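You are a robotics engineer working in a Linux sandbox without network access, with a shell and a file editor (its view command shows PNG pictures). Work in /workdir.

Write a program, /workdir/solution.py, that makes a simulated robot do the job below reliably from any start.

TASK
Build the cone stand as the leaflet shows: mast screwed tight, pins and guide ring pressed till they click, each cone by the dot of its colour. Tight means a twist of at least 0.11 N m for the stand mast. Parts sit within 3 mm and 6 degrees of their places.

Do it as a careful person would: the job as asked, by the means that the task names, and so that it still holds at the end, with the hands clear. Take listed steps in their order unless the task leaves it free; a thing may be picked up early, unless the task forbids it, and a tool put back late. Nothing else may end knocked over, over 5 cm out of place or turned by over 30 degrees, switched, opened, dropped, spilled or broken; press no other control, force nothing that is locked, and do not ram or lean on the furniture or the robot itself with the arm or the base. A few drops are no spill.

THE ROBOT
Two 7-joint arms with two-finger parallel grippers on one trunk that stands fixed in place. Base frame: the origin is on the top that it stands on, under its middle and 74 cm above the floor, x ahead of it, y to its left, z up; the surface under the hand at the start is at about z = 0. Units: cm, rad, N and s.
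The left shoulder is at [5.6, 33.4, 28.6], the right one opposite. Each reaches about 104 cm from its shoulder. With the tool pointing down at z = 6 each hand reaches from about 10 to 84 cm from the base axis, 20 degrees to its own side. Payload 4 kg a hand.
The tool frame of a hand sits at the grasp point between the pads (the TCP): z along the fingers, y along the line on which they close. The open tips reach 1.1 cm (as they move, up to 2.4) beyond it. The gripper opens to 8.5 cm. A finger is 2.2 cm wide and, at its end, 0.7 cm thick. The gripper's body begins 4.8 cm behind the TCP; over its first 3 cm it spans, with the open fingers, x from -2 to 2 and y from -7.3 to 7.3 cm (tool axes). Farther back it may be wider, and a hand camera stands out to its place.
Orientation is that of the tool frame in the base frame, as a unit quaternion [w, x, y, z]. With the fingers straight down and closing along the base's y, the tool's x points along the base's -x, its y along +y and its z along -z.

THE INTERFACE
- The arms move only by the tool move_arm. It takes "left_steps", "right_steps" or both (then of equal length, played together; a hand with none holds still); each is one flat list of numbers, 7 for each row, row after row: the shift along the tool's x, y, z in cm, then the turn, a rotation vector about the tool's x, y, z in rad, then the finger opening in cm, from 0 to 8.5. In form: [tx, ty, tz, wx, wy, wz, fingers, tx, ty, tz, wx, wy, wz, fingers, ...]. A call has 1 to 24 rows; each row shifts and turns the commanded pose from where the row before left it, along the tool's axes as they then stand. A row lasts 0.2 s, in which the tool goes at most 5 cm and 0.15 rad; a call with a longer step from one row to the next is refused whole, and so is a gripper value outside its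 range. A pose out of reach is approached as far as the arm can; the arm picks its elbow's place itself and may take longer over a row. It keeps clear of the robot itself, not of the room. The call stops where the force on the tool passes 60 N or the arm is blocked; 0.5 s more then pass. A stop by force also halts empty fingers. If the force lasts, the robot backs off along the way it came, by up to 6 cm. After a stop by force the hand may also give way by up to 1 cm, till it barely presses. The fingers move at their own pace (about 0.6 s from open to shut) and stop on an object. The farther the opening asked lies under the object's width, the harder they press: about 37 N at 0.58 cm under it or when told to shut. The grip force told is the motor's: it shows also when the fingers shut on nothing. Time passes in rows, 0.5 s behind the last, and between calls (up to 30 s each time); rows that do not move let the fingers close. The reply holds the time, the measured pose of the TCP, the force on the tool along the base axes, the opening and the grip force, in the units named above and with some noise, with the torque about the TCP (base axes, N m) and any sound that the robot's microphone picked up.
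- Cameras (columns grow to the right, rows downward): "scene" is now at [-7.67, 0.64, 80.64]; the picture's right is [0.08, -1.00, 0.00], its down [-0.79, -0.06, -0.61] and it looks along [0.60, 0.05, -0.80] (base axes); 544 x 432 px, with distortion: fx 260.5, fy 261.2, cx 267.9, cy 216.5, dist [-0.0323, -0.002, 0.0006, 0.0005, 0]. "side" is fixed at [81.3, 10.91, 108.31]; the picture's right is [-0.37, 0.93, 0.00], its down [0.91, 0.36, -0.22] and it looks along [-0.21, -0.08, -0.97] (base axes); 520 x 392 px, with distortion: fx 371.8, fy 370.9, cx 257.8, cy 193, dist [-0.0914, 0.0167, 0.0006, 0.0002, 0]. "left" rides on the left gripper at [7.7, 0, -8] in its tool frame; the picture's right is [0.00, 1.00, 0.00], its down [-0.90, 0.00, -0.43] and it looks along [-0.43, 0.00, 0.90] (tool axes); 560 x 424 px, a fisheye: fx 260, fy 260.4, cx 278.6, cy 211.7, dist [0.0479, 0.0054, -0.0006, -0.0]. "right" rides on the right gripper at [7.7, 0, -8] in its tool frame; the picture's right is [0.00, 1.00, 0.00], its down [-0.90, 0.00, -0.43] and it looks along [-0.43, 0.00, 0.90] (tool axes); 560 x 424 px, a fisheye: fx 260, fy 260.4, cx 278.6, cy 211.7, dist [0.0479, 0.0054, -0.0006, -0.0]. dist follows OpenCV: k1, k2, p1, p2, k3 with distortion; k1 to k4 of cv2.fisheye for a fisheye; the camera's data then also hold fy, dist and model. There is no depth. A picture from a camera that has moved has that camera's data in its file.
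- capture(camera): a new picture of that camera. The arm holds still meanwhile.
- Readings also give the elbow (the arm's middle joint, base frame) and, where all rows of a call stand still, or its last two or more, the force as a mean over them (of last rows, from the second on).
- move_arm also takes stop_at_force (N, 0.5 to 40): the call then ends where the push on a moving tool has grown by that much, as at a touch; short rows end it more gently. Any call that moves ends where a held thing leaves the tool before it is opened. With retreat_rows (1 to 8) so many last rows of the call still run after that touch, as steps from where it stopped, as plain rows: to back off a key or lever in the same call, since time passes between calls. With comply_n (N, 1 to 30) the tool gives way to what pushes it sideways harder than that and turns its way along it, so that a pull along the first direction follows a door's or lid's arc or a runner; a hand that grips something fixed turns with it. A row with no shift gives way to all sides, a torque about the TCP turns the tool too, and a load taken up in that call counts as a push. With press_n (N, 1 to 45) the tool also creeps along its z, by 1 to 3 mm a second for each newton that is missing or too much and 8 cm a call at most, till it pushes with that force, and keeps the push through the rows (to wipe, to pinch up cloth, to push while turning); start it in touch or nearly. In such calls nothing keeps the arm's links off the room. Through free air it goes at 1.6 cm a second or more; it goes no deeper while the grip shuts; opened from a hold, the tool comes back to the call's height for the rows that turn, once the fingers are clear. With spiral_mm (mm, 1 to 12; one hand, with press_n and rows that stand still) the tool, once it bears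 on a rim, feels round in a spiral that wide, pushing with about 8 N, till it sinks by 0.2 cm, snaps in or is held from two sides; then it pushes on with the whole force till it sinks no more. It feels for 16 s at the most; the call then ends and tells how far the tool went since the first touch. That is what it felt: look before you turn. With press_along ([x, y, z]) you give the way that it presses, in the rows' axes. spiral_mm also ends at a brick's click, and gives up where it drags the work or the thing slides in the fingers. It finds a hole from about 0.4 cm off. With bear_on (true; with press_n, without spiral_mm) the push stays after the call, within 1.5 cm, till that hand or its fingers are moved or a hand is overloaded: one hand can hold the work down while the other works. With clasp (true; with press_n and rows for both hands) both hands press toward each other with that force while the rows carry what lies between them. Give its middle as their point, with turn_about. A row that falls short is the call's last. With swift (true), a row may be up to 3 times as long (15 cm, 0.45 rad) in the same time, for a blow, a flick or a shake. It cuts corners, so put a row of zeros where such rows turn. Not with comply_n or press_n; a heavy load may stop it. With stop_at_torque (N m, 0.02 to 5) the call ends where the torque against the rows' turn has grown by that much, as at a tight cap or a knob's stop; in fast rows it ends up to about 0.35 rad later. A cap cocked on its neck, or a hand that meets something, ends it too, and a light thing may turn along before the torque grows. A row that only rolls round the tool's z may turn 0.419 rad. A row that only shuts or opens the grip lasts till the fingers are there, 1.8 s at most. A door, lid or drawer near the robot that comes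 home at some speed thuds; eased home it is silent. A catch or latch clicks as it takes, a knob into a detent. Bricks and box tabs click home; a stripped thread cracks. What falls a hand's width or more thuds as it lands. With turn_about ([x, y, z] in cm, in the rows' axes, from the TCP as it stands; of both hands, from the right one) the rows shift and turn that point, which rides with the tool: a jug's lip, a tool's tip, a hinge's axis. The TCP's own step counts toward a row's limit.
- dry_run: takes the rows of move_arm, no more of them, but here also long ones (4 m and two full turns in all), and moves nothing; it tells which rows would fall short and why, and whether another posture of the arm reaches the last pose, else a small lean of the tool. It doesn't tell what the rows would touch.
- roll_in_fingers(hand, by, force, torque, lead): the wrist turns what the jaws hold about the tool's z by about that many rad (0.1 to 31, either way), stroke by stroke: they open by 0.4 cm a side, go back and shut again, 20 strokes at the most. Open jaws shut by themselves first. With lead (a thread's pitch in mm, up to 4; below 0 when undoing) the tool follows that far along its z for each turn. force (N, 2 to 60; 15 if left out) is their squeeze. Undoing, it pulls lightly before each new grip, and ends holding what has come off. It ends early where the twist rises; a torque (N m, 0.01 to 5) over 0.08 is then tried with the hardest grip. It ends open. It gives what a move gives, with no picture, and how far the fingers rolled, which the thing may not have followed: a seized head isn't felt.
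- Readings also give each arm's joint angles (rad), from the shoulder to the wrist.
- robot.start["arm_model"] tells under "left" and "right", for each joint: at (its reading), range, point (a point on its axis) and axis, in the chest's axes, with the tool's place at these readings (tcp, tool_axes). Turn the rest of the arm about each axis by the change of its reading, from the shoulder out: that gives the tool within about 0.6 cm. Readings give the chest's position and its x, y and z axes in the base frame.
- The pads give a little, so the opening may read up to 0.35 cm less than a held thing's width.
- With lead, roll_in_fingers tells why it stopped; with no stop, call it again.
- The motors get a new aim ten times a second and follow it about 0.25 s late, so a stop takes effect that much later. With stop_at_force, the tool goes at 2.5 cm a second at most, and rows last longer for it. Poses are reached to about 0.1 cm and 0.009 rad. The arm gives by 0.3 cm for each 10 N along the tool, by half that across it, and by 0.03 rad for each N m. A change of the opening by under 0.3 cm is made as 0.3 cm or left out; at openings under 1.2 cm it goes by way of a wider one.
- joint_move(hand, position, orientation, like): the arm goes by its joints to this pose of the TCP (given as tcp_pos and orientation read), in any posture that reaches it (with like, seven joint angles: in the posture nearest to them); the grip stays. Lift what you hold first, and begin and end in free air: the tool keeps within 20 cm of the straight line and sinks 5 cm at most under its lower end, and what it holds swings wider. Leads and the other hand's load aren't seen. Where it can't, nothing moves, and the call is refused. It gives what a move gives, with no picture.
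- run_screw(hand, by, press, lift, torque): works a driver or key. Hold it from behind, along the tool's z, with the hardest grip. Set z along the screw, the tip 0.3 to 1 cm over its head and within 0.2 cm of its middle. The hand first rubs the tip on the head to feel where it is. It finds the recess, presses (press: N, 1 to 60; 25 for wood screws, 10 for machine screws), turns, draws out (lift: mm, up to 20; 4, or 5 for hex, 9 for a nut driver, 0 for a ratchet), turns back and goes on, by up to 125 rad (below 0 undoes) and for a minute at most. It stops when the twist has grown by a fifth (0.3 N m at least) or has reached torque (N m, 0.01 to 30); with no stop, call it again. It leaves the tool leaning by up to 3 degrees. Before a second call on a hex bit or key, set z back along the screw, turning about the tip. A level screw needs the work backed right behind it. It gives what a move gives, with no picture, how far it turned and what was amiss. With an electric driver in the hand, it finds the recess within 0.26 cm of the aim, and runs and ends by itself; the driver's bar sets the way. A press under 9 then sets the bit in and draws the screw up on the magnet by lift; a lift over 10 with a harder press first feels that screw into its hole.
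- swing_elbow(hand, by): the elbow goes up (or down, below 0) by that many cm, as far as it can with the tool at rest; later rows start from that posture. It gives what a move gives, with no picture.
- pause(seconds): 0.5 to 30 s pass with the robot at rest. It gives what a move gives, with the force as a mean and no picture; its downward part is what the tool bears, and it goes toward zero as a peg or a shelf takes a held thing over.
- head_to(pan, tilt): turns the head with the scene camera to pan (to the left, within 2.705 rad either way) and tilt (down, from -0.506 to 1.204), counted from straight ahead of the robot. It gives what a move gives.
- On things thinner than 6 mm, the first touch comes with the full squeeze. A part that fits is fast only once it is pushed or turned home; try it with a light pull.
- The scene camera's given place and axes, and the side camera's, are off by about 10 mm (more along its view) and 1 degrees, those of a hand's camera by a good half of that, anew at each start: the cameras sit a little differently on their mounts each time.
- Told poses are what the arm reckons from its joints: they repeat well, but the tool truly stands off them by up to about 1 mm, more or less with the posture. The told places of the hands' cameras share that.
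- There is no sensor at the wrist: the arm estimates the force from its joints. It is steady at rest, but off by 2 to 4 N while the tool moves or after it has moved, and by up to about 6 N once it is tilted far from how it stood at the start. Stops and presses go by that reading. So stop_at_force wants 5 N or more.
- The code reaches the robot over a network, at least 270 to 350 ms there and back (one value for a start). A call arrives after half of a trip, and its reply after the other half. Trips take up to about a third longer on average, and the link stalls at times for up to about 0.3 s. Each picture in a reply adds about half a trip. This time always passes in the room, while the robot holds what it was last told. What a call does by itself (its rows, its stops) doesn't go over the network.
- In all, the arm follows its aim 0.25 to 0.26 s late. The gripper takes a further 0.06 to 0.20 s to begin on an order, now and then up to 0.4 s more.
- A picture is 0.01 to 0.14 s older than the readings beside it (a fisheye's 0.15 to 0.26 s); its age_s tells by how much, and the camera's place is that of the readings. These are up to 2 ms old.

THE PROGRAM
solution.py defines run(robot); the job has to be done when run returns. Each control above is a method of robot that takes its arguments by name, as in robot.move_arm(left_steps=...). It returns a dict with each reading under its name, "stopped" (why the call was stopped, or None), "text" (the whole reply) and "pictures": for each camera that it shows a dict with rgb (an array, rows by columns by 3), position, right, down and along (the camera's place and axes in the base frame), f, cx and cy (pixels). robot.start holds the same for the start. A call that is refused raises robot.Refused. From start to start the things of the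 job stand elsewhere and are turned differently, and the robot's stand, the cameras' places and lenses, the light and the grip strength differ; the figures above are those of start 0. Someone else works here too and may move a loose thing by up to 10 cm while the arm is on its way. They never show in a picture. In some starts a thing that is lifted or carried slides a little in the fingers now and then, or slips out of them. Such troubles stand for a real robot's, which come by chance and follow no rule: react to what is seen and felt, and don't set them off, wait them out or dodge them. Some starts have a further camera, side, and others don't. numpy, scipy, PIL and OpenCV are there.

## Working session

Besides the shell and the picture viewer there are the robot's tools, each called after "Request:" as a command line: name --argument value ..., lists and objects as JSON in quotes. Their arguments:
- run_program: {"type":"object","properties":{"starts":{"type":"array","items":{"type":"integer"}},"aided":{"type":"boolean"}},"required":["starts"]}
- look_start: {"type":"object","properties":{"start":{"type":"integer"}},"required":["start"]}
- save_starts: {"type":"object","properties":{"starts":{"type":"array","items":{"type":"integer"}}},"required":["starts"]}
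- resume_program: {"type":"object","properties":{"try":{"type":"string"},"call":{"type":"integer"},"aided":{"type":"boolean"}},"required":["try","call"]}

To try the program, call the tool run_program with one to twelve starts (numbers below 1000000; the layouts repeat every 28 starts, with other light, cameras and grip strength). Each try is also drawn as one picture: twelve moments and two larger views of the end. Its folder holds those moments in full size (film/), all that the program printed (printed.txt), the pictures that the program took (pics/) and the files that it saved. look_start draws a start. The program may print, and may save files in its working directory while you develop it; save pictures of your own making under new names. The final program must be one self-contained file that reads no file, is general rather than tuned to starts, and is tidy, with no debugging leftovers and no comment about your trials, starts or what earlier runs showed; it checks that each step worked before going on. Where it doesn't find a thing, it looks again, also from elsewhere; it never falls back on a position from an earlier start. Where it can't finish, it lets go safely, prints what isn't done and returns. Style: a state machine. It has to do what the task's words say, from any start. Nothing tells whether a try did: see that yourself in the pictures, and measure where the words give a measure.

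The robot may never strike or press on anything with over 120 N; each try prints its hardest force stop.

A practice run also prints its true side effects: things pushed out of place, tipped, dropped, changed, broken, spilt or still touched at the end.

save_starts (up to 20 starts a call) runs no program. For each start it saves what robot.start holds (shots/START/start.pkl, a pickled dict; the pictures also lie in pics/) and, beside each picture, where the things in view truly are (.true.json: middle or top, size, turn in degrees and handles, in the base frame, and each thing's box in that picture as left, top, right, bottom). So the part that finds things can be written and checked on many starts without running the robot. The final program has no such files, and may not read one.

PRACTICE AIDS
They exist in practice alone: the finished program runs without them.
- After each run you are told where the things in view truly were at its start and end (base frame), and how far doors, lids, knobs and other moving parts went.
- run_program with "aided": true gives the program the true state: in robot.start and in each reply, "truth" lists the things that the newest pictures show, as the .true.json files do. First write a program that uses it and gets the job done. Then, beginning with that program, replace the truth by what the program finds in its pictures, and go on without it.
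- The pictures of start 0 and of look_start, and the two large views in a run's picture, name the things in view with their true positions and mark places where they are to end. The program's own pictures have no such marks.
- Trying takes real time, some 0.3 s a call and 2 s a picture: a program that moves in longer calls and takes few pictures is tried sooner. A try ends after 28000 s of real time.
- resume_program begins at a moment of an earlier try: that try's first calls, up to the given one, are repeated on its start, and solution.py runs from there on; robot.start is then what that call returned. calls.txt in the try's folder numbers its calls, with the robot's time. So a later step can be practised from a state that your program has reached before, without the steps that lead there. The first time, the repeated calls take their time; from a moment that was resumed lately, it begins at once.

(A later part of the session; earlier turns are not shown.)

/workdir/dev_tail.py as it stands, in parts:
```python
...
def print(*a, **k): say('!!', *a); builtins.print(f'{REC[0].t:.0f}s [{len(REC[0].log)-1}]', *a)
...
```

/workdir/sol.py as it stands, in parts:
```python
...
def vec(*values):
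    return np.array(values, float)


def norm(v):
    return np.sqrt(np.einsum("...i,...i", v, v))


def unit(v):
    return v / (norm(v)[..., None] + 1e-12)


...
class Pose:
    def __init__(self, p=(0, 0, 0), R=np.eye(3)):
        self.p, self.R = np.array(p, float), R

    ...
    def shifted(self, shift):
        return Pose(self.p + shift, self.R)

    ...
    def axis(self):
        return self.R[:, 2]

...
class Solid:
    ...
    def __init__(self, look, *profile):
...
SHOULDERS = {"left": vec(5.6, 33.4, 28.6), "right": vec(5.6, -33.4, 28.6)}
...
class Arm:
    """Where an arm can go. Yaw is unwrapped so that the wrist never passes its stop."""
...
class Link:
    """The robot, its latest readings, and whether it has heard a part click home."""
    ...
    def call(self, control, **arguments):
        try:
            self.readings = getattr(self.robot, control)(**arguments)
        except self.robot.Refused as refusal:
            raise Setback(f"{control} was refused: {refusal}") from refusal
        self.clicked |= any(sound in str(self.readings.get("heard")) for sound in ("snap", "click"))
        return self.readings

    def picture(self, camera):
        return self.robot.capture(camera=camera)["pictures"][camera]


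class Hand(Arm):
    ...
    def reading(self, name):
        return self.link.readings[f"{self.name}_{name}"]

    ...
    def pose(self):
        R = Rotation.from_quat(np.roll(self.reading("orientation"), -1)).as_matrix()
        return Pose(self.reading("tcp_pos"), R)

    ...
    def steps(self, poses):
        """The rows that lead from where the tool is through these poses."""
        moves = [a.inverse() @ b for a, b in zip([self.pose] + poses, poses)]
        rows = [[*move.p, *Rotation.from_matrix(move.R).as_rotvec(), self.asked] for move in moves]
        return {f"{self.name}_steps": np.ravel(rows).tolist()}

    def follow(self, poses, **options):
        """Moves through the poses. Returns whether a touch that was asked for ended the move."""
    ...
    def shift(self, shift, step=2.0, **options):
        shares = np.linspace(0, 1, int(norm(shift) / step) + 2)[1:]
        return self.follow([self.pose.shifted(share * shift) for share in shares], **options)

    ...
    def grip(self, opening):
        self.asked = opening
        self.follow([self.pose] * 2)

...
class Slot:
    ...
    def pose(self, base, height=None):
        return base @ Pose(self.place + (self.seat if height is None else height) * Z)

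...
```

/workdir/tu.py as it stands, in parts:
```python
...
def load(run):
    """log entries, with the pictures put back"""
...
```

```bash
cd /workdir; cat runs/017_start45/dev.txt | cut -c1-230 | sed -n 1,175p
```

```text
    18s [9] cpu  0.9 overlook base [50.5, -1.0, 0.0] 46.4 leaflet [21.0, 20.0, 0.0] 51
    78s [47] cpu  3.7 calibrate base [49.79, -1.77, 0.0] 44.0 leaflet [20.5, 19.0, 0.0] 51
   133s [91] cpu 31.0 survey 14: red  [25.8, -14.1, 5.3] | yell [11.8, -22.5, 5.4] | gree [30.6, -9.1, 5.4] | blue [21.2, -19.8, 5.3] | guid [60.1, 19.3, 1.8] | mast [73.8, 13.3, 2.1]L | pin [67.5, 34.2, 5.2] | pin [73.8, 28.6, 5.
   133s [91] cpu  0.1 choose mast at [73.82, 13.28, 2.07] left cost 0.4 lean 90 -> [49.79, -1.77, 2.3]
      fit_resting mast x1 share 0.80  moved [-0.02, -0.02, 0.01] [-0.0, 0.0, -0.1] ERR [0.11, 0.05, -0.02] tilt 90/90 was ERR [0.12, 0.08, -0.03] 
   138s [94] cpu  0.3 approach [73.81, 13.25, 2.08]
   179s [98] cpu 31.8 grasp op 1.55 in hand [-10.23, -0.0, 1.45] axis [1.0, 0.0, 0.003] base [49.79, -1.77, 0.0] 44.0
      fit_held mast x2 share 0.76  moved [-0.03, -0.02, -0.06] [-0.2, 0.0, 0.0] ERR [0.03, -0.13, 0.05] tilt 45/45 was ERR [0.05, -0.13, 0.08] 
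      fit_held mast x2 share 0.74  moved [-0.01, 0.02, 0.08] [0.3, 0.0, 0.0] ERR [0.03, -0.1, 0.03] tilt 45/45 was ERR [0.03, -0.09, -0.01] 
   209s [114] cpu  1.9 hand_over op 2.16 in hand [0.17, -0.02, 18.63] axis [-0.011, 0.001, -1.0] base [49.79, -1.77, 0.0] 44.0
   225s [119] cpu  0.1 carry 
      fit_held mast x1 share 0.77 SLID moved [-0.72, 0.78, -0.5] [2.8, 2.6, 0.0] ERR [-0.15, 0.31, -0.38] tilt 4/0 was ERR [0.1, 0.04, 0.15] 
      fit_held mast x2 share 0.76  moved [-0.08, 0.09, -0.11] [-0.0, -0.0, -0.0] ERR [0.01, 0.14, 0.04] tilt 0/0 was ERR [0.1, 0.04, 0.15] 
   231s [123] cpu  2.1 examine op 2.16 in hand [0.3, -0.01, 18.73] axis [-0.011, 0.001, -1.0] base [49.77, -1.8, 0.0] 44.0
      [126]  {'stop_at_force': 6} touch  
   245s [128] cpu  0.2 steady 
      [129]     at [-0.01, -0.05, 4.13] ax [0.001, 0.0] F [0.8, 0.9, -0.4] op 2.16
   248s [129] cpu  0.0 align 
      [130]  {'stop_at_force': 6} touch  at [0.01, -0.04, 2.83] ax [-0.001, -0.001] F [-0.4, -0.3, 1.0] op 2.16
   250s [130] cpu  0.0 insert 
      [131]  {'press_n': 8, 'stop_at_torque': 0.22}   at [0.06, 0.02, 2.76] ax [-0.004, -0.001] F [-0.7, 0.8, 7.6] op 2.16
   258s [132] cpu  0.0 start_thread 
      [138] roll_in_fingers    rolled 6.493
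      [141] roll_in_fingers    rolled 6.493
      [144] roll_in_fingers    rolled 6.493
      [147] roll_in_fingers  the twist at the wrist rose to the torque asked for  rolled 2.164
      [152] roll_in_fingers  the twist at the wrist rose to the torque asked for  rolled 0.035
   411s [152] cpu  0.8 tighten base [49.79, -1.78, 0.0] 43.7
   416s [155] cpu  0.0 release 
      fit check_seat mast x1 share 0.85 moved [-0.02, -0.02, -0.0] [0.1, -0.0, -0.0] ERR [0.07, 0.07, -0.0] tilt 0/0
   416s [156] cpu  0.1 verify base [49.79, -1.79, 0.0] 43.7
   416s [156] cpu  0.7 choose pin at [67.53, 34.21, 5.23] left cost 1.7 lean 0 -> [56.86, -1.95, 0.6]
      fit_resting pin x1 share 0.93  moved [-0.02, -0.08, -0.0] [0.0, -0.0, 0.0] ERR [0.01, 0.03, 0.02] tilt 0/0 was ERR [0.03, 0.11, 0.03] 
   427s [161] cpu  0.2 approach [67.51, 34.13, 5.22]
   439s [166] cpu  0.0 grasp op 0.8 in hand [0.03, -0.02, 4.38] axis [0.001, 0.004, -1.0] base [49.79, -1.79, 0.0] 43.7
   444s [168] cpu  0.1 carry 
      fit_held pin x1 share 0.00  moved [0.0, 0.0, 0.0] [0.0, 0.0, 0.0] ERR [0.05, 0.01, -0.02] tilt 0/0 was ERR [0.05, 0.01, -0.02] 
      fit_held pin x2 share 0.79  moved [-0.02, 0.02, 0.03] [0.0, 0.0, -0.0] ERR [0.03, 0.03, 0.01] tilt 0/0 was ERR [0.05, 0.01, -0.02] 
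   455s [173] cpu  2.2 examine op 0.8 in hand [0.0, -0.01, 4.34] axis [0.002, 0.004, -1.0] base [49.75, -1.96, 0.0] 43.7
      [174]     at [-0.05, 0.04, 2.47] ax [0.002, -0.004] F [-0.7, 1.0, 2.5] op 0.8
      [175]     at [-0.01, 0.04, 2.51] ax [0.002, -0.004] F [-1.0, 0.7, 2.4] op 0.8
   459s [175] cpu  0.0 align 
      [176]  {'stop_at_force': 6} touch  at [0.03, -0.01, 1.11] ax [0.003, -0.006] F [0.7, 0.4, 1.3] op 0.8
   462s [176] cpu  0.0 insert 
      [177]  {'press_n': 16}  snap at [0.05, -0.01, 0.66] ax [-0.0, -0.005] F [-2.4, 4.4, 14.9] op 0.8
   464s [177] cpu  0.0 click 
   469s [179] cpu  0.0 release 
      fit check_seat pin x1 share 0.94 moved [0.01, 0.0, -0.0] [0.0, 0.2, 0.0] ERR [0.05, -0.01, -0.0] tilt 0/0
   469s [180] cpu  0.1 verify base [49.75, -1.94, 0.0] 43.7
   469s [180] cpu  0.6 choose pin at [70.65, 31.41, 5.23] left cost 1.9 lean 0 -> [49.59, -9.01, 0.6]
      fit_resting pin x1 share 0.92  moved [-0.02, -0.1, -0.0] [0.0, -0.0, 0.0] ERR [0.03, 0.01, 0.02] tilt 0/0 was ERR [0.05, 0.11, 0.03] 
   487s [186] cpu  2.3 approach [70.63, 31.31, 5.22]
   500s [192] cpu  0.0 grasp op 0.8 in hand [-0.02, 0.01, 4.39] axis [0.001, -0.002, -1.0] base [49.75, -1.94, 0.0] 43.7
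   507s [194] cpu  1.1 carry 
      fit_held pin x1 share 0.24 SLID moved [-0.07, 0.07, -1.05] [-0.4, -0.4, 0.0] ERR [-0.01, 0.13, -1.06] tilt 1/0 was ERR [0.09, 0.03, -0.0] 
      fit_held pin x2 share 0.74  moved [-0.0, -0.0, 0.07] [0.0, 0.0, -0.0] ERR [0.09, 0.03, 0.06] tilt 0/0 was ERR [0.09, 0.03, -0.0] 
   522s [199] cpu  3.8 examine op 0.8 in hand [-0.02, 0.01, 4.32] axis [0.002, -0.003, -1.0] base [49.75, -1.95, 0.0] 43.7
      [200]     at [-0.02, -0.02, 2.53] ax [-0.001, -0.003] F [-0.1, 1.3, -0.3] op 0.8
   524s [200] cpu  0.0 align 
      [201]  {'stop_at_force': 6} touch  at [-0.03, -0.05, 1.49] ax [-0.001, -0.003] F [-0.1, -0.8, -0.6] op 0.8
      [202]  {'press_n': 12}   at [-0.0, -0.03, 1.21] ax [-0.003, -0.008] F [-1.8, 4.1, 12.1] op 0.8
      [203]  {'stop_at_force': 6} touch  at [-0.05, 0.04, 1.06] ax [-0.001, -0.008] F [0.2, 0.2, 0.4] op 0.8
   530s [203] cpu  0.0 insert 
      [204]  {'press_n': 16}   at [-0.06, 0.02, 1.06] ax [-0.001, -0.008] F [-3.1, 4.1, 15.2] op 0.8
      [205]  {'press_n': 24}   at [-0.07, -0.1, 1.04] ax [-0.001, -0.003] F [-4.6, 4.4, 23.4] op 0.8
      [206]  {'press_n': 31}   at [-0.07, -0.2, 0.88] ax [-0.005, 0.002] F [-7.7, 8.1, 28.2] op 0.8
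      [207]  {'press_n': 38}   at [-0.07, -0.29, 0.6] ax [-0.001, 0.003] F [-10.2, 9.3, 38.7] op 0.8
      [208]  {'press_n': 45}   at [-0.06, -0.29, 0.57] ax [-0.004, 0.004] F [-12.1, 11.3, 45.0] op 0.8
      [209]   stopped in row 4 (left hand): the force on the tool passed its limit at 64 N (the readings are from after the stop); the commanded pose is now the mea snap at [-0.03, -0.21, 0.31] ax [-0.006, 0.01] F [-1.6, 2.7, -0.7
   544s [209] cpu  0.0 click 
!! click: the left arm was stopped: stopped in row 4 (left hand): the force on the tool passed its limit at 64 N (the readings are from after the stop); the commanded pose is now the measured one
   544s [209] cpu  0.0 recover 
      fit_held pin x1 share 0.00  moved [0.0, 0.0, 0.0] [0.0, 0.0, 0.0] ERR [-0.01, 0.0, -0.38] tilt 1/5 was ERR [-0.01, 0.0, -0.38] 
      fit_held pin x2 share 0.30  moved [0.06, -0.07, -0.02] [-0.2, -0.2, -0.0] ERR [0.04, -0.05, -0.4] tilt 1/5 was ERR [-0.01, 0.0, -0.38] 
   547s [213] cpu  1.0 examine op 0.8 in hand [0.07, 0.01, 4.33] axis [-0.002, -0.003, -1.0] base [49.67, -1.88, 0.0] 43.2
      [214]     at [-0.04, -0.52, 2.45] ax [0.002, 0.015] F [0.1, 0.9, -5.1] op 0.8
      [215]     at [0.05, -0.0, 2.48] ax [-0.011, -0.001] F [1.2, -1.7, -6.0] op 0.8
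   552s [215] cpu  0.0 align 
      [216]  {'stop_at_force': 6} touch  at [0.17, 0.0, 1.2] ax [-0.02, -0.005] F [-0.2, 2.4, -4.2] op 0.8
   554s [216] cpu  0.0 insert 
      [217]  {'press_n': 16}   at [0.03, 0.01, 0.39] ax [-0.017, -0.008] F [-1.4, 5.5, 10.2] op 0.8
      [218]  {'press_n': 24}   at [0.03, 0.01, 0.39] ax [-0.016, -0.01] F [-3.5, 8.0, 18.3] op 0.8
      [219]  {'press_n': 31}   at [0.02, 0.01, 0.32] ax [-0.018, -0.011] F [-5.4, 10.5, 25.0] op 0.8
      [220]  {'press_n': 38}   at [0.03, 0.01, 0.3] ax [-0.018, -0.009] F [-7.3, 12.8, 31.3] op 0.8
      [221]  {'press_n': 45}   at [0.03, 0.0, 0.3] ax [-0.018, -0.009] F [-9.7, 15.4, 39.3] op 0.8
      [222]   stopped in row 4 (left hand): the force on the tool passed its limit at 64 N (the readings are from after the stop); the commanded pose is now the mea  at [-0.03, 0.0, 0.32] ax [-0.023, -0.009] F [0.2, 2.0, -2.9] op 
   567s [222] cpu  0.0 click 
!! click: the left arm was stopped: stopped in row 4 (left hand): the force on the tool passed its limit at 64 N (the readings are from after the stop); the commanded pose is now the measured one
   567s [222] cpu  0.0 recover 
      fit base_in mast x1 share 0.00 moved [0.0, 0.0, 0.0] [0.0, 0.0, 0.0] ERR [-0.53, -0.18, -0.0] tilt 0/0
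   567s [223] cpu  0.1 examine op 0.8 in hand [0.07, 0.01, 4.33] axis [-0.002, -0.003, -1.0] base [49.67, -1.88, 0.0] 43.2
!! examine: the base is not where it was
   572s [225] cpu  0.0 recover 
   601s [235] cpu  2.4 relocate base [50.3, -1.66, 0.0] 36.4 leaflet [20.5, 19.0, 0.0] 51
   627s [249] cpu  2.9 survey 14: red  [26.0, -14.1, 5.5] | yell [11.9, -22.6, 5.4] | gree [30.7, -9.1, 5.6] | blue [21.3, -19.8, 5.4] | guid [60.1, 19.3, 1.8] | pin [73.8, 28.6, 5.2] | pin [76.9, 25.8, 5.2] | hold [22.8, -33.8, 2
   627s [249] cpu  1.5 choose pin at [49.28, -8.86, 4.54] left cost 5.1 lean 0 -> [49.24, -8.66, 0.6]
      fit_resting pin x1 share 0.27  moved [0.23, 0.08, 0.0] [0.0, 0.0, 0.0] ERR [0.31, 0.22, -0.56] tilt 1/5 was ERR [0.08, 0.14, -0.56] 
   647s [255] cpu  1.5 approach [49.28, -8.86, 4.54]
!! approach: the pin is not where it was
   647s [255] cpu  0.0 recover 
   677s [270] cpu  5.4 survey 14: red  [25.9, -14.1, 5.5] | yell [11.8, -22.6, 5.3] | gree [30.7, -9.1, 5.6] | blue [21.3, -19.7, 5.4] | guid [60.1, 19.3, 1.8] | pin [73.8, 28.6, 5.2] | pin [76.9, 25.8, 5.2] | hold [22.8, -33.8, 2
   677s [270] cpu  0.6 choose pin at [73.77, 28.58, 5.19] left cost 3.0 lean 7 -> [51.35, 5.33, 0.6]
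      fit_resting pin x1 share 0.91  moved [0.02, -0.03, -0.0] [0.0, -0.0, 0.0] ERR [0.08, 0.05, -0.01] tilt 0/0 was ERR [0.07, 0.08, -0.01] 
   694s [275] cpu  0.1 approach [73.78, 28.55, 5.19]
   706s [280] cpu  0.0 grasp op 0.76 in hand [0.51, 0.01, 4.33] axis [-0.125, -0.001, -0.992] base [50.3, -1.66, 0.0] 36.4
   710s [282] cpu  0.1 carry 
      fit_held pin x1 share 0.68  moved [0.0, -0.0, 0.02] [-0.0, 0.0, 0.0] ERR [0.07, -0.02, 0.02] tilt 0/0 was ERR [0.07, -0.02, -0.0] 
      fit_held pin x2 share 0.80  moved [-0.02, -0.02, -0.0] [-0.1, -0.0, 0.0] ERR [0.05, -0.04, -0.0] tilt 0/0 was ERR [0.07, -0.02, -0.0] 
   716s [286] cpu  0.8 examine op 0.76 in hand [0.48, 0.01, 4.33] axis [-0.124, -0.003, -0.992] base [50.25, -1.71, 0.0] 36.4
      [287]     at [-0.05, 0.02, 2.52] ax [-0.0, 0.004] F [1.6, 0.4, 0.7] op 0.76
   719s [287] cpu  0.0 align 
      [288]  {'stop_at_force': 6} touch  at [0.01, -0.01, 1.22] ax [-0.0, 0.004] F [0.2, -1.2, -4.0] op 0.76
   721s [288] cpu  0.0 insert 
      [289]  {'press_n': 16}   at [0.07, -0.07, 0.95] ax [-0.002, 0.004] F [-4.7, 2.7, 16.3] op 0.76
      [290]  {'press_n': 24}  snap at [0.09, -0.08, 0.58] ax [-0.002, 0.004] F [-5.6, 6.7, 24.7] op 0.76
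   726s [290] cpu  0.0 click 
   730s [292] cpu  0.0 release 
      fit check_seat pin x1 share 0.94 moved [0.01, 0.01, -0.0] [0.1, 0.0, 0.0] ERR [0.02, -0.03, -0.0] tilt 0/0
   730s [293] cpu  0.1 verify base [50.31, -1.71, 0.0] 36.1
   730s [293] cpu  0.7 choose pin at [76.88, 25.75, 5.16] left cost 3.4 lean 21 -> [49.21, -8.7, 0.6]
      fit_resting pin x1 share 0.90  moved [-0.02, -0.08, -0.0] [0.0, -0.0, 0.0] ERR [0.07, -0.03, -0.04] tilt 0/0 was ERR [0.08, 0.05, -0.04] 
   741s [298] cpu  0.2 approach [76.87, 25.67, 5.16]
   754s [304] cpu  0.0 grasp op 0.76 in hand [-1.42, 0.01, 4.09] axis [0.369, -0.004, -0.929] base [50.31, -1.71, 0.0] 36.1
   765s [307] cpu  0.9 carry 
      fit_held pin x1 share 0.56 SLID moved [-0.16, -0.12, -0.4] [0.7, -1.0, 0.0] ERR [-0.22, -0.16, -0.49] tilt 1/0 was ERR [0.02, 0.02, -0.09] 
      fit_held pin x2 share 0.74 SLID moved [-0.04, -0.03, 0.1] [0.7, -1.0, -0.0] ERR [-0.01, -0.08, 0.01] tilt 1/0 was ERR [0.12, 0.02, -0.09] 
   770s [311] cpu  1.6 examine op 0.76 in hand [-1.43, 0.02, 3.97] axis [0.348, -0.004, -0.937] base [50.24, -1.83, 0.0] 35.7
      [312]     at [0.02, -0.03, 2.57] ax [-0.007, -0.005] F [4.1, 4.3, 3.1] op 0.76
   774s [312] cpu  0.0 align 
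      [313]  {'stop_at_force': 6} touch  at [0.05, -0.07, 2.38] ax [-0.007, -0.001] F [0.7, -0.1, 1.9] op 0.76
      [314]  {'press_n': 12}   at [0.1, -0.11, 2.35] ax [-0.007, -0.0] F [-0.6, 2.2, 12.0] op 0.76
      [315]  {'stop_at_force': 6} touch  at [0.15, -0.11, 2.3] ax [-0.007, -0.001] F [2.8, 0.0, 1.6] op 0.76
   779s [315] cpu  0.0 insert 
!! insert: the pin does not go in
   779s [315] cpu  0.0 recover 
      fit_held pin x1 share 0.71 SLID moved [-0.18, -0.13, -0.88] [-1.0, 1.4, 0.0] ERR [-0.09, -0.09, -0.86] tilt 1/1 was ERR [-0.02, -0.04, 0.02] 
      fit_held pin x2 share 0.70  moved [0.01, 0.01, -0.01] [0.0, -0.0, -0.0] ERR [-0.01, -0.14, 0.01] tilt 0/1 was ERR [-0.02, -0.14, 0.02] 
   782s [319] cpu  1.0 examine op 0.76 in hand [-1.42, 0.02, 3.98] axis [0.348, -0.004, -0.938] base [49.9, -2.26, 0.0] 33.8
      [320]     at [0.73, 0.05, 2.33] ax [-0.009, -0.003] F [2.4, 0.4, -3.0] op 0.76
      [321]     at [-0.02, -0.11, 2.53] ax [0.003, 0.0] F [3.5, -0.2, -3.0] op 0.76
      [322]     at [0.09, -0.07, 2.67] ax [0.003, 0.0] F [3.0, -0.9, -0.5] op 0.76
      [323]     at [0.05, 0.01, 2.58] ax [0.003, 0.002] F [3.0, -0.7, 2.1] op 0.76
   789s [323] cpu  0.0 align 
      [324]  {'stop_at_force': 6} touch  at [0.03, 0.04, 2.14] ax [0.003, 0.001] F [-0.2, 0.1, 0.0] op 0.76
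      [325]  {'press_n': 12}   at [-0.0, -0.2, 1.85] ax [0.001, 0.009] F [2.3, 2.0, 11.3] op 0.76
      [326]  {'stop_at_force': 6} touch  at [-0.03, -0.1, 1.87] ax [-0.0, 0.012] F [1.7, -1.2, 1.3] op 0.76
      [327]  {'press_n': 10, 'spiral_mm': 3}   at [0.06, -0.35, 1.84] ax [-0.003, -0.006] F [-0.6, 6.9, 8.0] op 0.76
      [328]  {'stop_at_force': 6} touch  at [0.02, -0.37, 1.84] ax [-0.001, -0.002] F [0.8, 1.5, 3.2] op 0.76
   814s [328] cpu  0.0 insert 
!! insert: the pin does not go in
   814s [328] cpu  0.0 recover 
      fit base_in mast x1 share 0.40 moved [0.14, 0.11, 0.0] [0.0, -0.0, 0.0] ERR [1.24, 1.14, 0.0] tilt 0/0
   814s [329] cpu  0.1 examine op 0.76 in hand [-1.42, 0.02, 3.98] axis [0.348, -0.004, -0.938] base [49.9, -2.26, 0.0] 33.8
!! examine: the base is not where it was
   818s [330] cpu  0.0 recover 
   843s [340] cpu  1.0 relocate base [48.82, -3.16, 0.0] 29.0 leaflet [20.5, 19.0, 0.0] 51
   859s [345] cpu  0.9 carry 
!! carry: the left hand fell short of [ 47. -10.   8.]
   867s [347] cpu  0.6 put_back 
!! give_up: the left hand fell short of [77. 26.  9.]
      [348]  {'stop_at_force': 8} touch  
!! Not done: pin, pin, holder, holder, holder, holder, green cone, blue cone, red cone, yellow cone, guide ring
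   878s [352] cpu  0.7 give_up 
```

```bash
cd /workdir; cat > t24.py <<'E'
import pickle,glob,sys
from sol import *
def qR(q): return Rotation.from_quat([q[1],q[2],q[3],q[0]]).as_matrix()
for f in sorted(glob.glob('runs/01[5-9]*/log.pkl')+glob.glob('runs/02*/log.pkl')):
    if sys.argv[1:] and not any(a in f for a in sys.argv[1:]): continue
    log=pickle.load(open(f,'rb'))
    for i,(n,kw,r,b) in enumerate(log):
        if n=='move_arm' and b['state']=='click' and 'press_n' in kw:
            h=b['hand']; p=vec(*r[h+'_tcp_pos']); p0=Pose(*b['hands'][h]['tool']).p; F=vec(*r[h+'_contact_force']); R=qR(r[h+'_orientation'])
            rad=unit((p-SHOULDERS[h])*[1,1,0]); tan=np.cross(Z,rad)
            al=R@vec(*kw['press_along'])
            print(f[5:16],i,b['slot'][0][:4],h[0],f'reach {norm((p-SHOULDERS[h])[:2]):.0f} lean r{R[:,2]@rad:5.2f} t{R[:,2]@tan:5.2f} |y.r| {abs(R[:,1]@rad):.1f} along {al@rad:5.2f} {al@tan:5.2f} press {kw["press_n"]} F r{F@rad:5.1f} t{F@tan:5.1f} z{F[2]:5.1f} drift r{(p-p0)@rad:5.2f} t{(p-p0)@tan:5.2f} z{(p-p0)[2]:5.2f}',r.get('heard') or '')
E
python t24.py | cut -c5-150 | head -130
```

```text
start29 175 pin l reach 57 lean r-0.00 t 0.01 |y.r| 0.4 along -0.00  0.00 press 16 F r -5.3 t  1.9 z 15.3 drift r 0.01 t-0.00 z 0.00 
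start29 176 pin l reach 57 lean r-0.00 t 0.01 |y.r| 0.4 along  0.00 -0.00 press 24 F r -9.1 t  1.9 z 24.2 drift r-0.00 t 0.02 z-0.41 snap
start29 202 pin l reach 61 lean r-0.01 t 0.00 |y.r| 0.5 along -0.00  0.00 press 16 F r -8.5 t  0.2 z 15.8 drift r 0.01 t-0.01 z 0.00 
start29 203 pin l reach 61 lean r-0.01 t 0.00 |y.r| 0.5 along  0.00  0.00 press 24 F r-13.5 t  0.3 z 23.4 drift r 0.01 t 0.04 z-0.40 snap
start29 229 pin l reach 48 lean r-0.01 t 0.00 |y.r| 0.9 along -0.00 -0.00 press 16 F r -4.5 t  0.1 z 13.5 drift r 0.00 t-0.02 z-0.49 snap
start29 254 pin l reach 53 lean r 0.00 t 0.01 |y.r| 0.8 along -0.00  0.00 press 16 F r -5.4 t  2.4 z 15.4 drift r 0.06 t-0.02 z-0.19 
start29 255 pin l reach 53 lean r 0.00 t 0.01 |y.r| 0.8 along -0.00 -0.00 press 24 F r -9.8 t  3.0 z 24.8 drift r-0.02 t 0.05 z-0.39 snap
start29 434 guid l reach 54 lean r 0.02 t-0.00 |y.r| 0.9 along  0.01  0.00 press 16 F r -3.9 t  1.7 z 15.9 drift r 0.11 t 0.03 z-0.05 
start29 435 guid l reach 54 lean r 0.02 t-0.00 |y.r| 0.9 along  0.00  0.00 press 24 F r -7.4 t  2.2 z 23.0 drift r 0.01 t-0.03 z-0.05 
start29 436 guid l reach 54 lean r 0.02 t-0.01 |y.r| 0.9 along  0.00 -0.00 press 31 F r -9.5 t  2.8 z 29.7 drift r-0.04 t-0.04 z-0.22 snap
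start30 172 pin l reach 67 lean r 0.00 t 0.01 |y.r| 0.6 along -0.00  0.00 press 16 F r -7.4 t  1.7 z 15.6 drift r 0.02 t-0.01 z 0.00 
start30 173 pin l reach 67 lean r 0.00 t 0.01 |y.r| 0.6 along -0.00  0.00 press 24 F r-11.4 t  1.4 z 23.8 drift r-0.00 t-0.01 z-0.05 
start30 174 pin l reach 67 lean r 0.00 t 0.01 |y.r| 0.6 along  0.00 -0.00 press 31 F r-15.8 t  1.6 z 30.7 drift r-0.00 t-0.01 z-0.44 snap
start30 220 pin l reach 61 lean r-0.01 t 0.02 |y.r| 0.5 along -0.00  0.00 press 16 F r -4.8 t  0.7 z 15.8 drift r 0.00 t 0.00 z-0.07 
start30 221 pin l reach 61 lean r-0.01 t 0.02 |y.r| 0.5 along  0.00 -0.00 press 24 F r -9.0 t  1.1 z 22.4 drift r 0.01 t 0.01 z-0.48 snap
start30 250 pin l reach 59 lean r-0.00 t-0.00 |y.r| 0.7 along -0.00  0.00 press 16 F r -5.9 t -0.2 z 16.5 drift r 0.01 t 0.00 z 0.00 
start30 251 pin l reach 59 lean r-0.00 t-0.00 |y.r| 0.7 along -0.00 -0.00 press 24 F r-12.0 t  0.3 z 24.4 drift r 0.01 t-0.01 z-0.33 snap
start30 275 pin l reach 52 lean r 0.04 t-0.11 |y.r| 0.9 along -0.00 -0.00 press 16 F r -5.3 t -0.2 z 15.7 drift r 0.01 t-0.00 z 0.00 
start30 276 pin l reach 52 lean r 0.04 t-0.11 |y.r| 0.9 along  0.00 -0.00 press 24 F r -7.6 t -0.5 z 25.3 drift r 0.01 t 0.03 z-0.40 snap
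start30 454 guid l reach 59 lean r 0.01 t 0.00 |y.r| 0.6 along  0.00  0.00 press 16 F r -7.1 t  0.2 z 15.4 drift r 0.01 t 0.01 z-0.01 
start30 455 guid l reach 59 lean r 0.01 t 0.00 |y.r| 0.6 along  0.01 -0.00 press 24 F r -8.6 t  1.0 z 23.2 drift r-0.00 t-0.01 z-0.03 
start30 456 guid l reach 59 lean r 0.01 t 0.00 |y.r| 0.6 along  0.00  0.00 press 31 F r-10.4 t  0.3 z 29.5 drift r-0.01 t 0.00 z-0.15 snap
start31 196 pin r reach 63 lean r 0.28 t 0.39 |y.r| 0.8 along -0.00 -0.00 press 16 F r -5.1 t -3.2 z 11.5 drift r 0.02 t 0.00 z-0.49 snap
start31 222 pin l reach 68 lean r 0.00 t 0.01 |y.r| 0.5 along -0.00  0.00 press 16 F r -8.6 t  0.8 z 16.4 drift r 0.03 t-0.01 z-0.03 
start31 223 pin l reach 68 lean r 0.00 t 0.01 |y.r| 0.5 along  0.00  0.00 press 24 F r-12.1 t  1.0 z 23.5 drift r 0.02 t 0.01 z-0.11 
start31 224 pin l reach 68 lean r 0.01 t 0.01 |y.r| 0.5 along  0.01  0.00 press 31 F r-14.9 t  0.5 z 30.8 drift r 0.02 t 0.03 z-0.47 snap
start31 248 pin l reach 66 lean r-0.00 t-0.00 |y.r| 0.7 along -0.00  0.00 press 16 F r-10.2 t  2.2 z 15.6 drift r-0.01 t 0.01 z-0.46 snap
start31 274 pin l reach 60 lean r-0.01 t 0.02 |y.r| 0.8 along -0.00  0.00 press 16 F r -8.3 t  1.1 z 15.6 drift r 0.04 t 0.01 z-0.21 
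start31 275 pin l reach 60 lean r-0.01 t 0.02 |y.r| 0.8 along  0.00  0.00 press 24 F r-13.1 t  2.8 z 24.4 drift r-0.00 t-0.03 z-0.38 snap
start31 454 guid r reach 61 lean r 0.13 t-0.06 |y.r| 0.4 along  0.01 -0.00 press 16 F r -3.6 t -0.4 z 14.9 drift r 0.03 t-0.00 z-0.03 
start31 455 guid r reach 61 lean r 0.14 t-0.06 |y.r| 0.4 along  0.01  0.00 press 24 F r -7.4 t -0.9 z 23.1 drift r-0.03 t 0.04 z-0.18 snap
start36 176 pin l reach 63 lean r-0.01 t-0.00 |y.r| 0.9 along -0.00 -0.00 press 16 F r -6.1 t -0.9 z 16.2 drift r 0.01 t-0.00 z 0.00 
start36 177 pin l reach 63 lean r-0.01 t 0.00 |y.r| 0.9 along -0.00  0.00 press 24 F r -9.7 t -0.5 z 23.0 drift r 0.01 t-0.01 z-0.45 snap
start36 212 pin l reach 53 lean r-0.06 t-0.11 |y.r| 0.9 along -0.00 -0.00 press 16 F r -5.9 t  0.5 z 16.2 drift r 0.01 t-0.00 z 0.00 
start36 213 pin l reach 53 lean r-0.05 t-0.11 |y.r| 0.9 along  0.00  0.00 press 24 F r -8.2 t  0.7 z 21.8 drift r 0.00 t 0.00 z-0.47 snap
start36 245 pin l reach 60 lean r 0.06 t 0.26 |y.r| 1.0 along  0.01  0.00 press 16 F r -5.2 t  0.5 z 15.1 drift r 0.08 t 0.01 z-0.25 
start36 246 pin l reach 60 lean r 0.06 t 0.26 |y.r| 1.0 along -0.01 -0.00 press 24 F r -9.6 t  1.6 z 24.5 drift r-0.01 t 0.06 z-0.36 snap
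start36 287 pin l reach 50 lean r 0.35 t-0.09 |y.r| 0.3 along  0.00  0.00 press 16 F r -5.1 t -1.3 z 15.7 drift r 0.03 t-0.06 z-0.24 
start36 288 pin l reach 50 lean r 0.35 t-0.09 |y.r| 0.3 along  0.00 -0.00 press 24 F r -8.1 t -0.4 z 23.8 drift r-0.02 t 0.02 z-0.44 snap
start36 462 guid l reach 56 lean r 0.01 t-0.01 |y.r| 0.3 along  0.01  0.00 press 16 F r -2.6 t -0.2 z 15.5 drift r 0.02 t-0.02 z-0.02 
start36 463 guid l reach 56 lean r 0.01 t-0.01 |y.r| 0.3 along  0.00  0.00 press 24 F r -5.1 t  0.2 z 22.4 drift r 0.04 t-0.02 z-0.13 
start36 464 guid l reach 56 lean r 0.02 t-0.01 |y.r| 0.3 along  0.00 -0.00 press 31 F r -6.6 t -0.2 z 30.8 drift r 0.02 t 0.00 z-0.14 
start36 465 guid l reach 56 lean r 0.02 t-0.00 |y.r| 0.3 along  0.00  0.00 press 38 F r -9.0 t  0.7 z 37.3 drift r-0.04 t-0.02 z-0.11 snap
start45 177 pin l reach 62 lean r-0.01 t-0.00 |y.r| 1.0 along -0.00  0.00 press 16 F r -7.3 t  1.4 z 15.0 drift r 0.02 t 0.00 z-0.50 snap
start45 201 pin l reach 61 lean r-0.00 t 0.01 |y.r| 1.0 along -0.01  0.00 press 16 F r -3.9 t  3.3 z 16.6 drift r 0.02 t 0.03 z-0.35 
start45 202 pin l reach 61 lean r-0.00 t 0.01 |y.r| 1.0 along -0.00 -0.00 press 24 F r -9.4 t  4.0 z 23.0 drift r 0.00 t 0.03 z-0.47 snap
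start45 227 pin l reach 53 lean r-0.03 t-0.11 |y.r| 1.0 along  0.00 -0.00 press 16 F r -4.4 t -0.5 z 14.9 drift r 0.02 t 0.01 z-0.16 
start45 228 pin l reach 53 lean r-0.03 t-0.11 |y.r| 1.0 along -0.00 -0.00 press 24 F r -7.8 t -0.1 z 24.4 drift r 0.01 t 0.01 z 0.00 
start45 229 pin l reach 53 lean r-0.03 t-0.11 |y.r| 1.0 along -0.00 -0.00 press 31 F r -9.8 t  0.0 z 29.9 drift r 0.00 t 0.00 z 0.00 
start45 230 pin l reach 53 lean r-0.03 t-0.12 |y.r| 1.0 along  0.00 -0.00 press 38 F r-12.1 t -0.8 z 39.1 drift r 0.00 t 0.00 z 0.00 
start45 231 pin l reach 53 lean r-0.03 t-0.11 |y.r| 1.0 along -0.00  0.00 press 45 F r-14.0 t -0.6 z 44.5 drift r 0.01 t-0.01 z 0.00 
start28 180 pin l reach 67 lean r 0.00 t-0.00 |y.r| 1.0 along  0.00 -0.00 press 16 F r -6.7 t -1.5 z 16.3 drift r 0.07 t-0.03 z-0.18 
start28 181 pin l reach 67 lean r 0.00 t-0.00 |y.r| 1.0 along  0.00 -0.00 press 24 F r-11.5 t -1.2 z 23.9 drift r 0.00 t-0.01 z-0.40 snap
start28 205 pin l reach 68 lean r-0.00 t 0.00 |y.r| 1.0 along  0.00  0.00 press 16 F r -6.3 t -1.1 z 15.4 drift r-0.04 t 0.00 z-0.33 
start28 206 pin l reach 68 lean r-0.00 t 0.00 |y.r| 1.0 along -0.00  0.00 press 24 F r-10.1 t -0.7 z 23.4 drift r 0.02 t 0.02 z-0.14 
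start28 207 pin l reach 68 lean r-0.00 t 0.01 |y.r| 1.0 along  0.00  0.00 press 31 F r-14.0 t  0.1 z 31.4 drift r-0.01 t-0.03 z-0.43 snap
start28 234 pin l reach 57 lean r-0.00 t-0.01 |y.r| 1.0 along  0.00 -0.00 press 16 F r -5.6 t -2.2 z 15.6 drift r 0.01 t 0.00 z 0.00 
start28 235 pin l reach 57 lean r 0.00 t-0.01 |y.r| 1.0 along  0.00  0.00 press 24 F r -8.9 t -1.8 z 23.5 drift r-0.03 t 0.02 z-0.42 snap
start28 261 pin l reach 58 lean r-0.01 t 0.01 |y.r| 1.0 along  0.00 -0.00 press 16 F r -3.1 t  3.3 z 13.2 drift r 0.00 t 0.00 z-0.61 snap
start28 496 guid l reach 62 lean r 0.12 t 0.02 |y.r| 0.2 along  0.01  0.00 press 16 F r -3.4 t  0.2 z 15.8 drift r 0.04 t-0.03 z-0.03 
start28 497 guid l reach 62 lean r 0.13 t 0.02 |y.r| 0.2 along  0.01 -0.00 press 24 F r -5.8 t  0.7 z 21.6 drift r-0.04 t-0.00 z-0.19 snap
start45 177 pin l reach 62 lean r-0.00 t-0.00 |y.r| 0.2 along  0.00  0.00 press 16 F r -4.5 t  2.3 z 14.9 drift r-0.01 t 0.01 z-0.45 snap
start45 204 pin l reach 61 lean r-0.01 t 0.00 |y.r| 0.0 along  0.00  0.00 press 16 F r -5.1 t  0.8 z 15.2 drift r 0.02 t-0.01 z 0.00 
start45 205 pin l reach 61 lean r-0.00 t 0.00 |y.r| 0.0 along  0.00 -0.00 press 24 F r -6.4 t -0.0 z 23.4 drift r 0.09 t-0.01 z-0.02 
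start45 206 pin l reach 61 lean r 0.00 t 0.01 |y.r| 0.0 along  0.00  0.00 press 31 F r-11.2 t  0.5 z 28.2 drift r 0.08 t-0.03 z-0.16 
start45 207 pin l reach 61 lean r 0.00 t 0.00 |y.r| 0.0 along  0.00 -0.00 press 38 F r-13.8 t -0.4 z 38.7 drift r 0.08 t 0.02 z-0.28 
start45 208 pin l reach 61 lean r 0.01 t 0.01 |y.r| 0.0 along  0.00  0.00 press 45 F r-16.6 t -0.3 z 45.0 drift r 0.00 t 0.00 z-0.03 
start45 217 pin l reach 61 lean r-0.01 t 0.02 |y.r| 0.0 along -0.00 -0.00 press 16 F r -4.8 t  3.0 z 10.2 drift r-0.00 t-0.13 z-0.81 
start45 218 pin l reach 61 lean r-0.01 t 0.02 |y.r| 0.0 along -0.00 -0.00 press 24 F r -8.1 t  3.3 z 18.3 drift r 0.01 t-0.00 z 0.00 
start45 219 pin l reach 61 lean r-0.01 t 0.02 |y.r| 0.0 along -0.00  0.00 press 31 F r-11.2 t  3.8 z 25.0 drift r-0.00 t-0.01 z-0.07 
start45 220 pin l reach 61 lean r-0.01 t 0.02 |y.r| 0.0 along  0.00  0.00 press 38 F r-14.1 t  4.1 z 31.3 drift r-0.01 t 0.01 z-0.02 
start45 221 pin l reach 61 lean r-0.01 t 0.02 |y.r| 0.0 along -0.00  0.00 press 45 F r-17.7 t  4.3 z 39.3 drift r 0.01 t-0.01 z 0.00 
start45 289 pin l reach 54 lean r-0.04 t-0.11 |y.r| 0.9 along  0.00  0.00 press 16 F r -5.4 t -0.2 z 16.3 drift r 0.07 t 0.02 z-0.27 
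start45 290 pin l reach 54 lean r-0.04 t-0.11 |y.r| 0.9 along -0.00  0.00 press 24 F r -8.3 t  2.8 z 24.7 drift r 0.01 t 0.02 z-0.37 snap
start61 172 pin l reach 66 lean r 0.00 t 0.01 |y.r| 0.8 along -0.01  0.00 press 16 F r -4.8 t  1.1 z 11.8 drift r 0.03 t 0.01 z-0.49 snap
start61 196 pin l reach 60 lean r-0.00 t 0.01 |y.r| 0.6 along -0.00  0.00 press 16 F r -7.2 t  1.3 z 15.6 drift r 0.03 t-0.02 z-0.02 
start61 197 pin l reach 60 lean r-0.00 t 0.01 |y.r| 0.6 along  0.00 -0.00 press 24 F r-10.1 t  2.1 z 23.7 drift r-0.01 t-0.02 z-0.08 
start61 198 pin l reach 60 lean r 0.00 t 0.01 |y.r| 0.6 along  0.00  0.00 press 31 F r-12.1 t  2.6 z 31.4 drift r 0.07 t 0.05 z-0.52 snap
start61 220 pin l reach 59 lean r-0.01 t 0.01 |y.r| 0.7 along  0.00  0.01 press 16 F r -4.8 t  2.7 z 15.5 drift r 0.02 t-0.03 z-0.18 
start61 221 pin l reach 59 lean r-0.00 t 0.01 |y.r| 0.7 along  0.00  0.00 press 24 F r -8.5 t  5.1 z 24.9 drift r-0.02 t 0.02 z-0.44 snap
start61 248 pin l reach 52 lean r 0.05 t-0.11 |y.r| 0.9 along  0.00 -0.00 press 16 F r -4.3 t  0.5 z 15.7 drift r-0.01 t 0.02 z-0.04 
start61 249 pin l reach 52 lean r 0.05 t-0.11 |y.r| 0.9 along -0.00  0.00 press 24 F r -7.0 t  0.6 z 23.7 drift r 0.03 t-0.03 z-0.10 
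start61 250 pin l reach 52 lean r 0.05 t-0.11 |y.r| 0.9 along -0.00  0.00 press 31 F r-11.0 t -0.7 z 30.9 drift r 0.00 t 0.00 z-0.43 snap
start61 465 guid l reach 59 lean r 0.00 t-0.00 |y.r| 0.7 along  0.01 -0.00 press 16 F r -2.8 t -0.3 z 14.8 drift r 0.05 t 0.00 z-0.02 
start61 466 guid l reach 59 lean r 0.01 t-0.00 |y.r| 0.7 along  0.01  0.00 press 24 F r -4.0 t  0.4 z 22.8 drift r 0.07 t-0.03 z-0.04 
start61 467 guid l reach 59 lean r 0.01 t-0.00 |y.r| 0.7 along  0.00 -0.00 press 31 F r -1.7 t  1.3 z 29.1 drift r-0.01 t-0.02 z-0.36 
start61 468 guid l reach 59 lean r 0.01 t-0.00 |y.r| 0.7 along -0.00  0.00 press 38 F r -6.9 t  2.8 z 37.5 drift r-0.03 t 0.00 z-0.12 snap
```

```bash
cd /workdir; sed -n 200,212p runs/017_start45/calls.txt; grep -n "heard\|slip\|left the" runs/017_start28/printed.txt | head; sed -n '/guide ring at/,$p' runs/017_start28/dev.txt | cut -c1-220 | head -70
cat > exp1.py <<'E'

def run(robot):
    link=Link.__new__(Link); link.robot=robot; link.readings=robot.start; link.clicked=False
    h=Hand.__new__(Hand); Arm.__init__(h,'left'); h.link=link; h.name='left'; h.asked=0; h.load=None
    home=h.pose; rad=unit((home.p-h.shoulder)*[1,1,0]); tan=np.cross(Z,rad)
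    def show(tag):
        F=vec(*h.reading('contact_force')); d=h.pose.p-home.p
        print(tag,f'F r{F@rad:5.1f} t{F@tan:5.1f} z{F[2]:5.1f} pos r{d@rad:5.2f} t{d@tan:5.2f} z{d[2]:5.2f} tilt {np.round(h.pose.axis[:2],3)}',link.readings.get('heard'),str(link.readings['stopped'])[:80])
    def press(f,k):
        along=unit(-Z-k*rad); goal=Pose([*home.p[:2],h.pose.p[2]],home.R)
        h.follow([goal]*6,press_n=f,press_along=(h.pose.R.T@along).tolist()); show(f'press {f} k {k}')
    show('start')
    for k in (0,0.1,0.2,0.3): press(16,k)
    for f in (24,31,38,45): press(f,0.2)
    for k in (0.1,0.15,0.25,0.3): press(40,k)
    along=unit(-Z-0.2*rad); goal=Pose([*home.p[:2],h.pose.p[2]],home.R)
    for d in (1.0,1.3,1.5):
        link.call('move_arm',**h.steps([goal.shifted(s*d*along) for s in (0.4,0.7,0.9,1,1,1)])); show(f'push {d}')
        link.call('pause',seconds=1); show('pause')
        link.call('move_arm',**h.steps([goal]*2)); show(f'back')
    h.grip(2.6); h.shift(9*Z); h.link.picture('left')
E
cat sol.py exp1.py > solution.py
```

```text
200 524.3 s move_arm
201 526.4 s move_arm
202 528.7 s move_arm
203 530.4 s move_arm
204 532.7 s move_arm
205 534.9 s move_arm
206 537.1 s move_arm
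207 539.4 s move_arm
208 541.8 s move_arm
209 543.5 s move_arm
210 544.1 s capture
211 545.5 s dry_run
212 547.0 s move_arm
1:1130s heard thud in carry
2:1130s [468] carry: the guide ring has left the fingers
  1106s [456] cpu  0.0 choose guide ring at [50.03, 27.67, 1.77] left cost 0.6 lean 7 -> [60.06, 3.26, 22.2]
      fit_resting guide ring x1 share 0.91  moved [-0.05, -0.09, -0.0] [0.0, 0.0, 0.4] ERR [-0.02, 0.08, -0.03] tilt 0/0 was ERR [0.03, 0.17, -0.03] 
  1118s [461] cpu  0.1 approach [49.98, 27.58, 1.77]
  1127s [466] cpu  0.0 grasp op 2.21 in hand [-0.33, -0.01, 3.07] axis [0.123, 0.004, -0.992] base [60.06, 3.26, 0.0] 70.1
      [468]   stopped in row 5 (left hand): the held thing left the tool; the commanded pose is now the measured one thud 
  1130s [468] cpu  0.3 carry 
!! carry: the guide ring has left the fingers
  1130s [468] cpu  0.0 recover 
  1146s [480] cpu  0.6 survey 14: guid [51.5, 23.8, 1.7]
  1146s [480] cpu  0.0 choose guide ring at [51.47, 23.76, 1.72] left cost 0.6 lean 7 -> [60.06, 3.26, 22.2]
      fit_resting guide ring x1 share 0.93  moved [0.03, -0.04, -0.0] [0.0, 0.0, -0.9] ERR [0.0, 0.03, -0.08] tilt 0/0 was ERR [-0.03, 0.06, -0.08] 
  1153s [483] cpu  0.1 approach [51.5, 23.73, 1.72]
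  1162s [488] cpu  0.0 grasp op 2.21 in hand [-0.31, 0.01, 3.11] axis [0.123, -0.003, -0.992] base [60.06, 3.26, 0.0] 70.1
  1168s [490] cpu  0.4 carry 
      fit base_in mast x1 share 0.80 moved [-0.02, -0.03, -0.0] [0.0, -0.0, -0.0] ERR [0.02, 0.03, -0.0] tilt 0/0
      fit_held guide ring x1 share 0.82  moved [0.0, -0.01, -0.03] [-0.1, 0.0, 1.0] ERR [0.02, 0.01, -0.01] tilt 0/0 was ERR [0.02, 0.02, 0.02] 
  1168s [491] cpu  0.5 examine op 2.21 in hand [-0.31, 0.01, 3.14] axis [0.123, -0.005, -0.992] base [60.03, 3.24, 0.0] 70.2
      [492]     at [0.07, 0.05, 24.16] ax [0.004, -0.007] F [0.5, 1.5, 0.0] op 2.21
      [493]     at [-0.07, -0.02, 24.21] ax [0.004, -0.005] F [0.6, 1.3, -0.4] op 2.21
      [494]     at [-0.05, -0.01, 24.21] ax [0.004, -0.005] F [0.7, 1.3, -0.4] op 2.21
  1173s [494] cpu  0.0 align 
      [495]  {'stop_at_force': 6} touch  at [0.04, -0.03, 22.28] ax [0.004, -0.005] F [-0.2, -0.5, 1.2] op 2.21
  1176s [495] cpu  0.0 insert 
      [496]  {'press_n': 16}   at [0.01, -0.1, 22.25] ax [0.003, 0.003] F [-2.9, 1.8, 15.8] op 2.21
      [497]  {'press_n': 24}  snap at [0.01, -0.07, 22.06] ax [0.004, 0.009] F [-4.7, 3.4, 21.6] op 2.21
  1180s [497] cpu  0.0 click 
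  1184s [499] cpu  0.0 release 
      fit check_seat guide ring x1 share 0.84 moved [0.0, -0.04, -0.01] [0.0, 0.1, 0.3] ERR [0.04, 0.07, -0.06] tilt 0/0
  1184s [500] cpu  0.2 verify base [60.04, 3.31, 0.0] 70.2
  1184s [500] cpu  0.0 choose guide ring at [51.5, 23.73, 1.72] left cost 0.6 lean 7 -> [60.04, 3.31, 22.2]
      fit check_seat mast x4 share 0.74 moved [0.01, -0.06, 0.12] [-0.1, 0.1, 0.0] ERR [0.06, 0.07, 0.12] tilt 0/0
      fit check_seat red cone x4 share 0.80 moved [-0.05, 0.15, 0.03] [0.2, 0.2, 0.0] ERR [0.01, 0.04, 0.03] tilt 0/0
      fit check_seat blue cone x4 share 0.73 moved [-0.15, -0.0, 0.17] [-0.7, 0.4, 0.0] ERR [-0.06, -0.03, 0.17] tilt 1/0
      fit check_seat yellow cone x4 share 0.86 moved [-0.14, -0.13, 0.26] [-0.2, 0.8, -0.0] ERR [-0.04, -0.0, 0.26] tilt 1/0
      fit check_seat green cone x4 share 0.79 moved [-0.14, 0.2, 0.19] [0.8, 0.8, -0.0] ERR [-0.03, 0.13, 0.18] tilt 1/0
      fit check_seat guide ring x4 share 0.86 moved [0.02, -0.07, -0.12] [0.5, -0.3, -0.3] ERR [0.05, 0.03, -0.17] tilt 1/0
  1214s [514] cpu  2.9 inspect 
!! The cone stand is built.
  1223s [516] cpu  0.0 finish 
```

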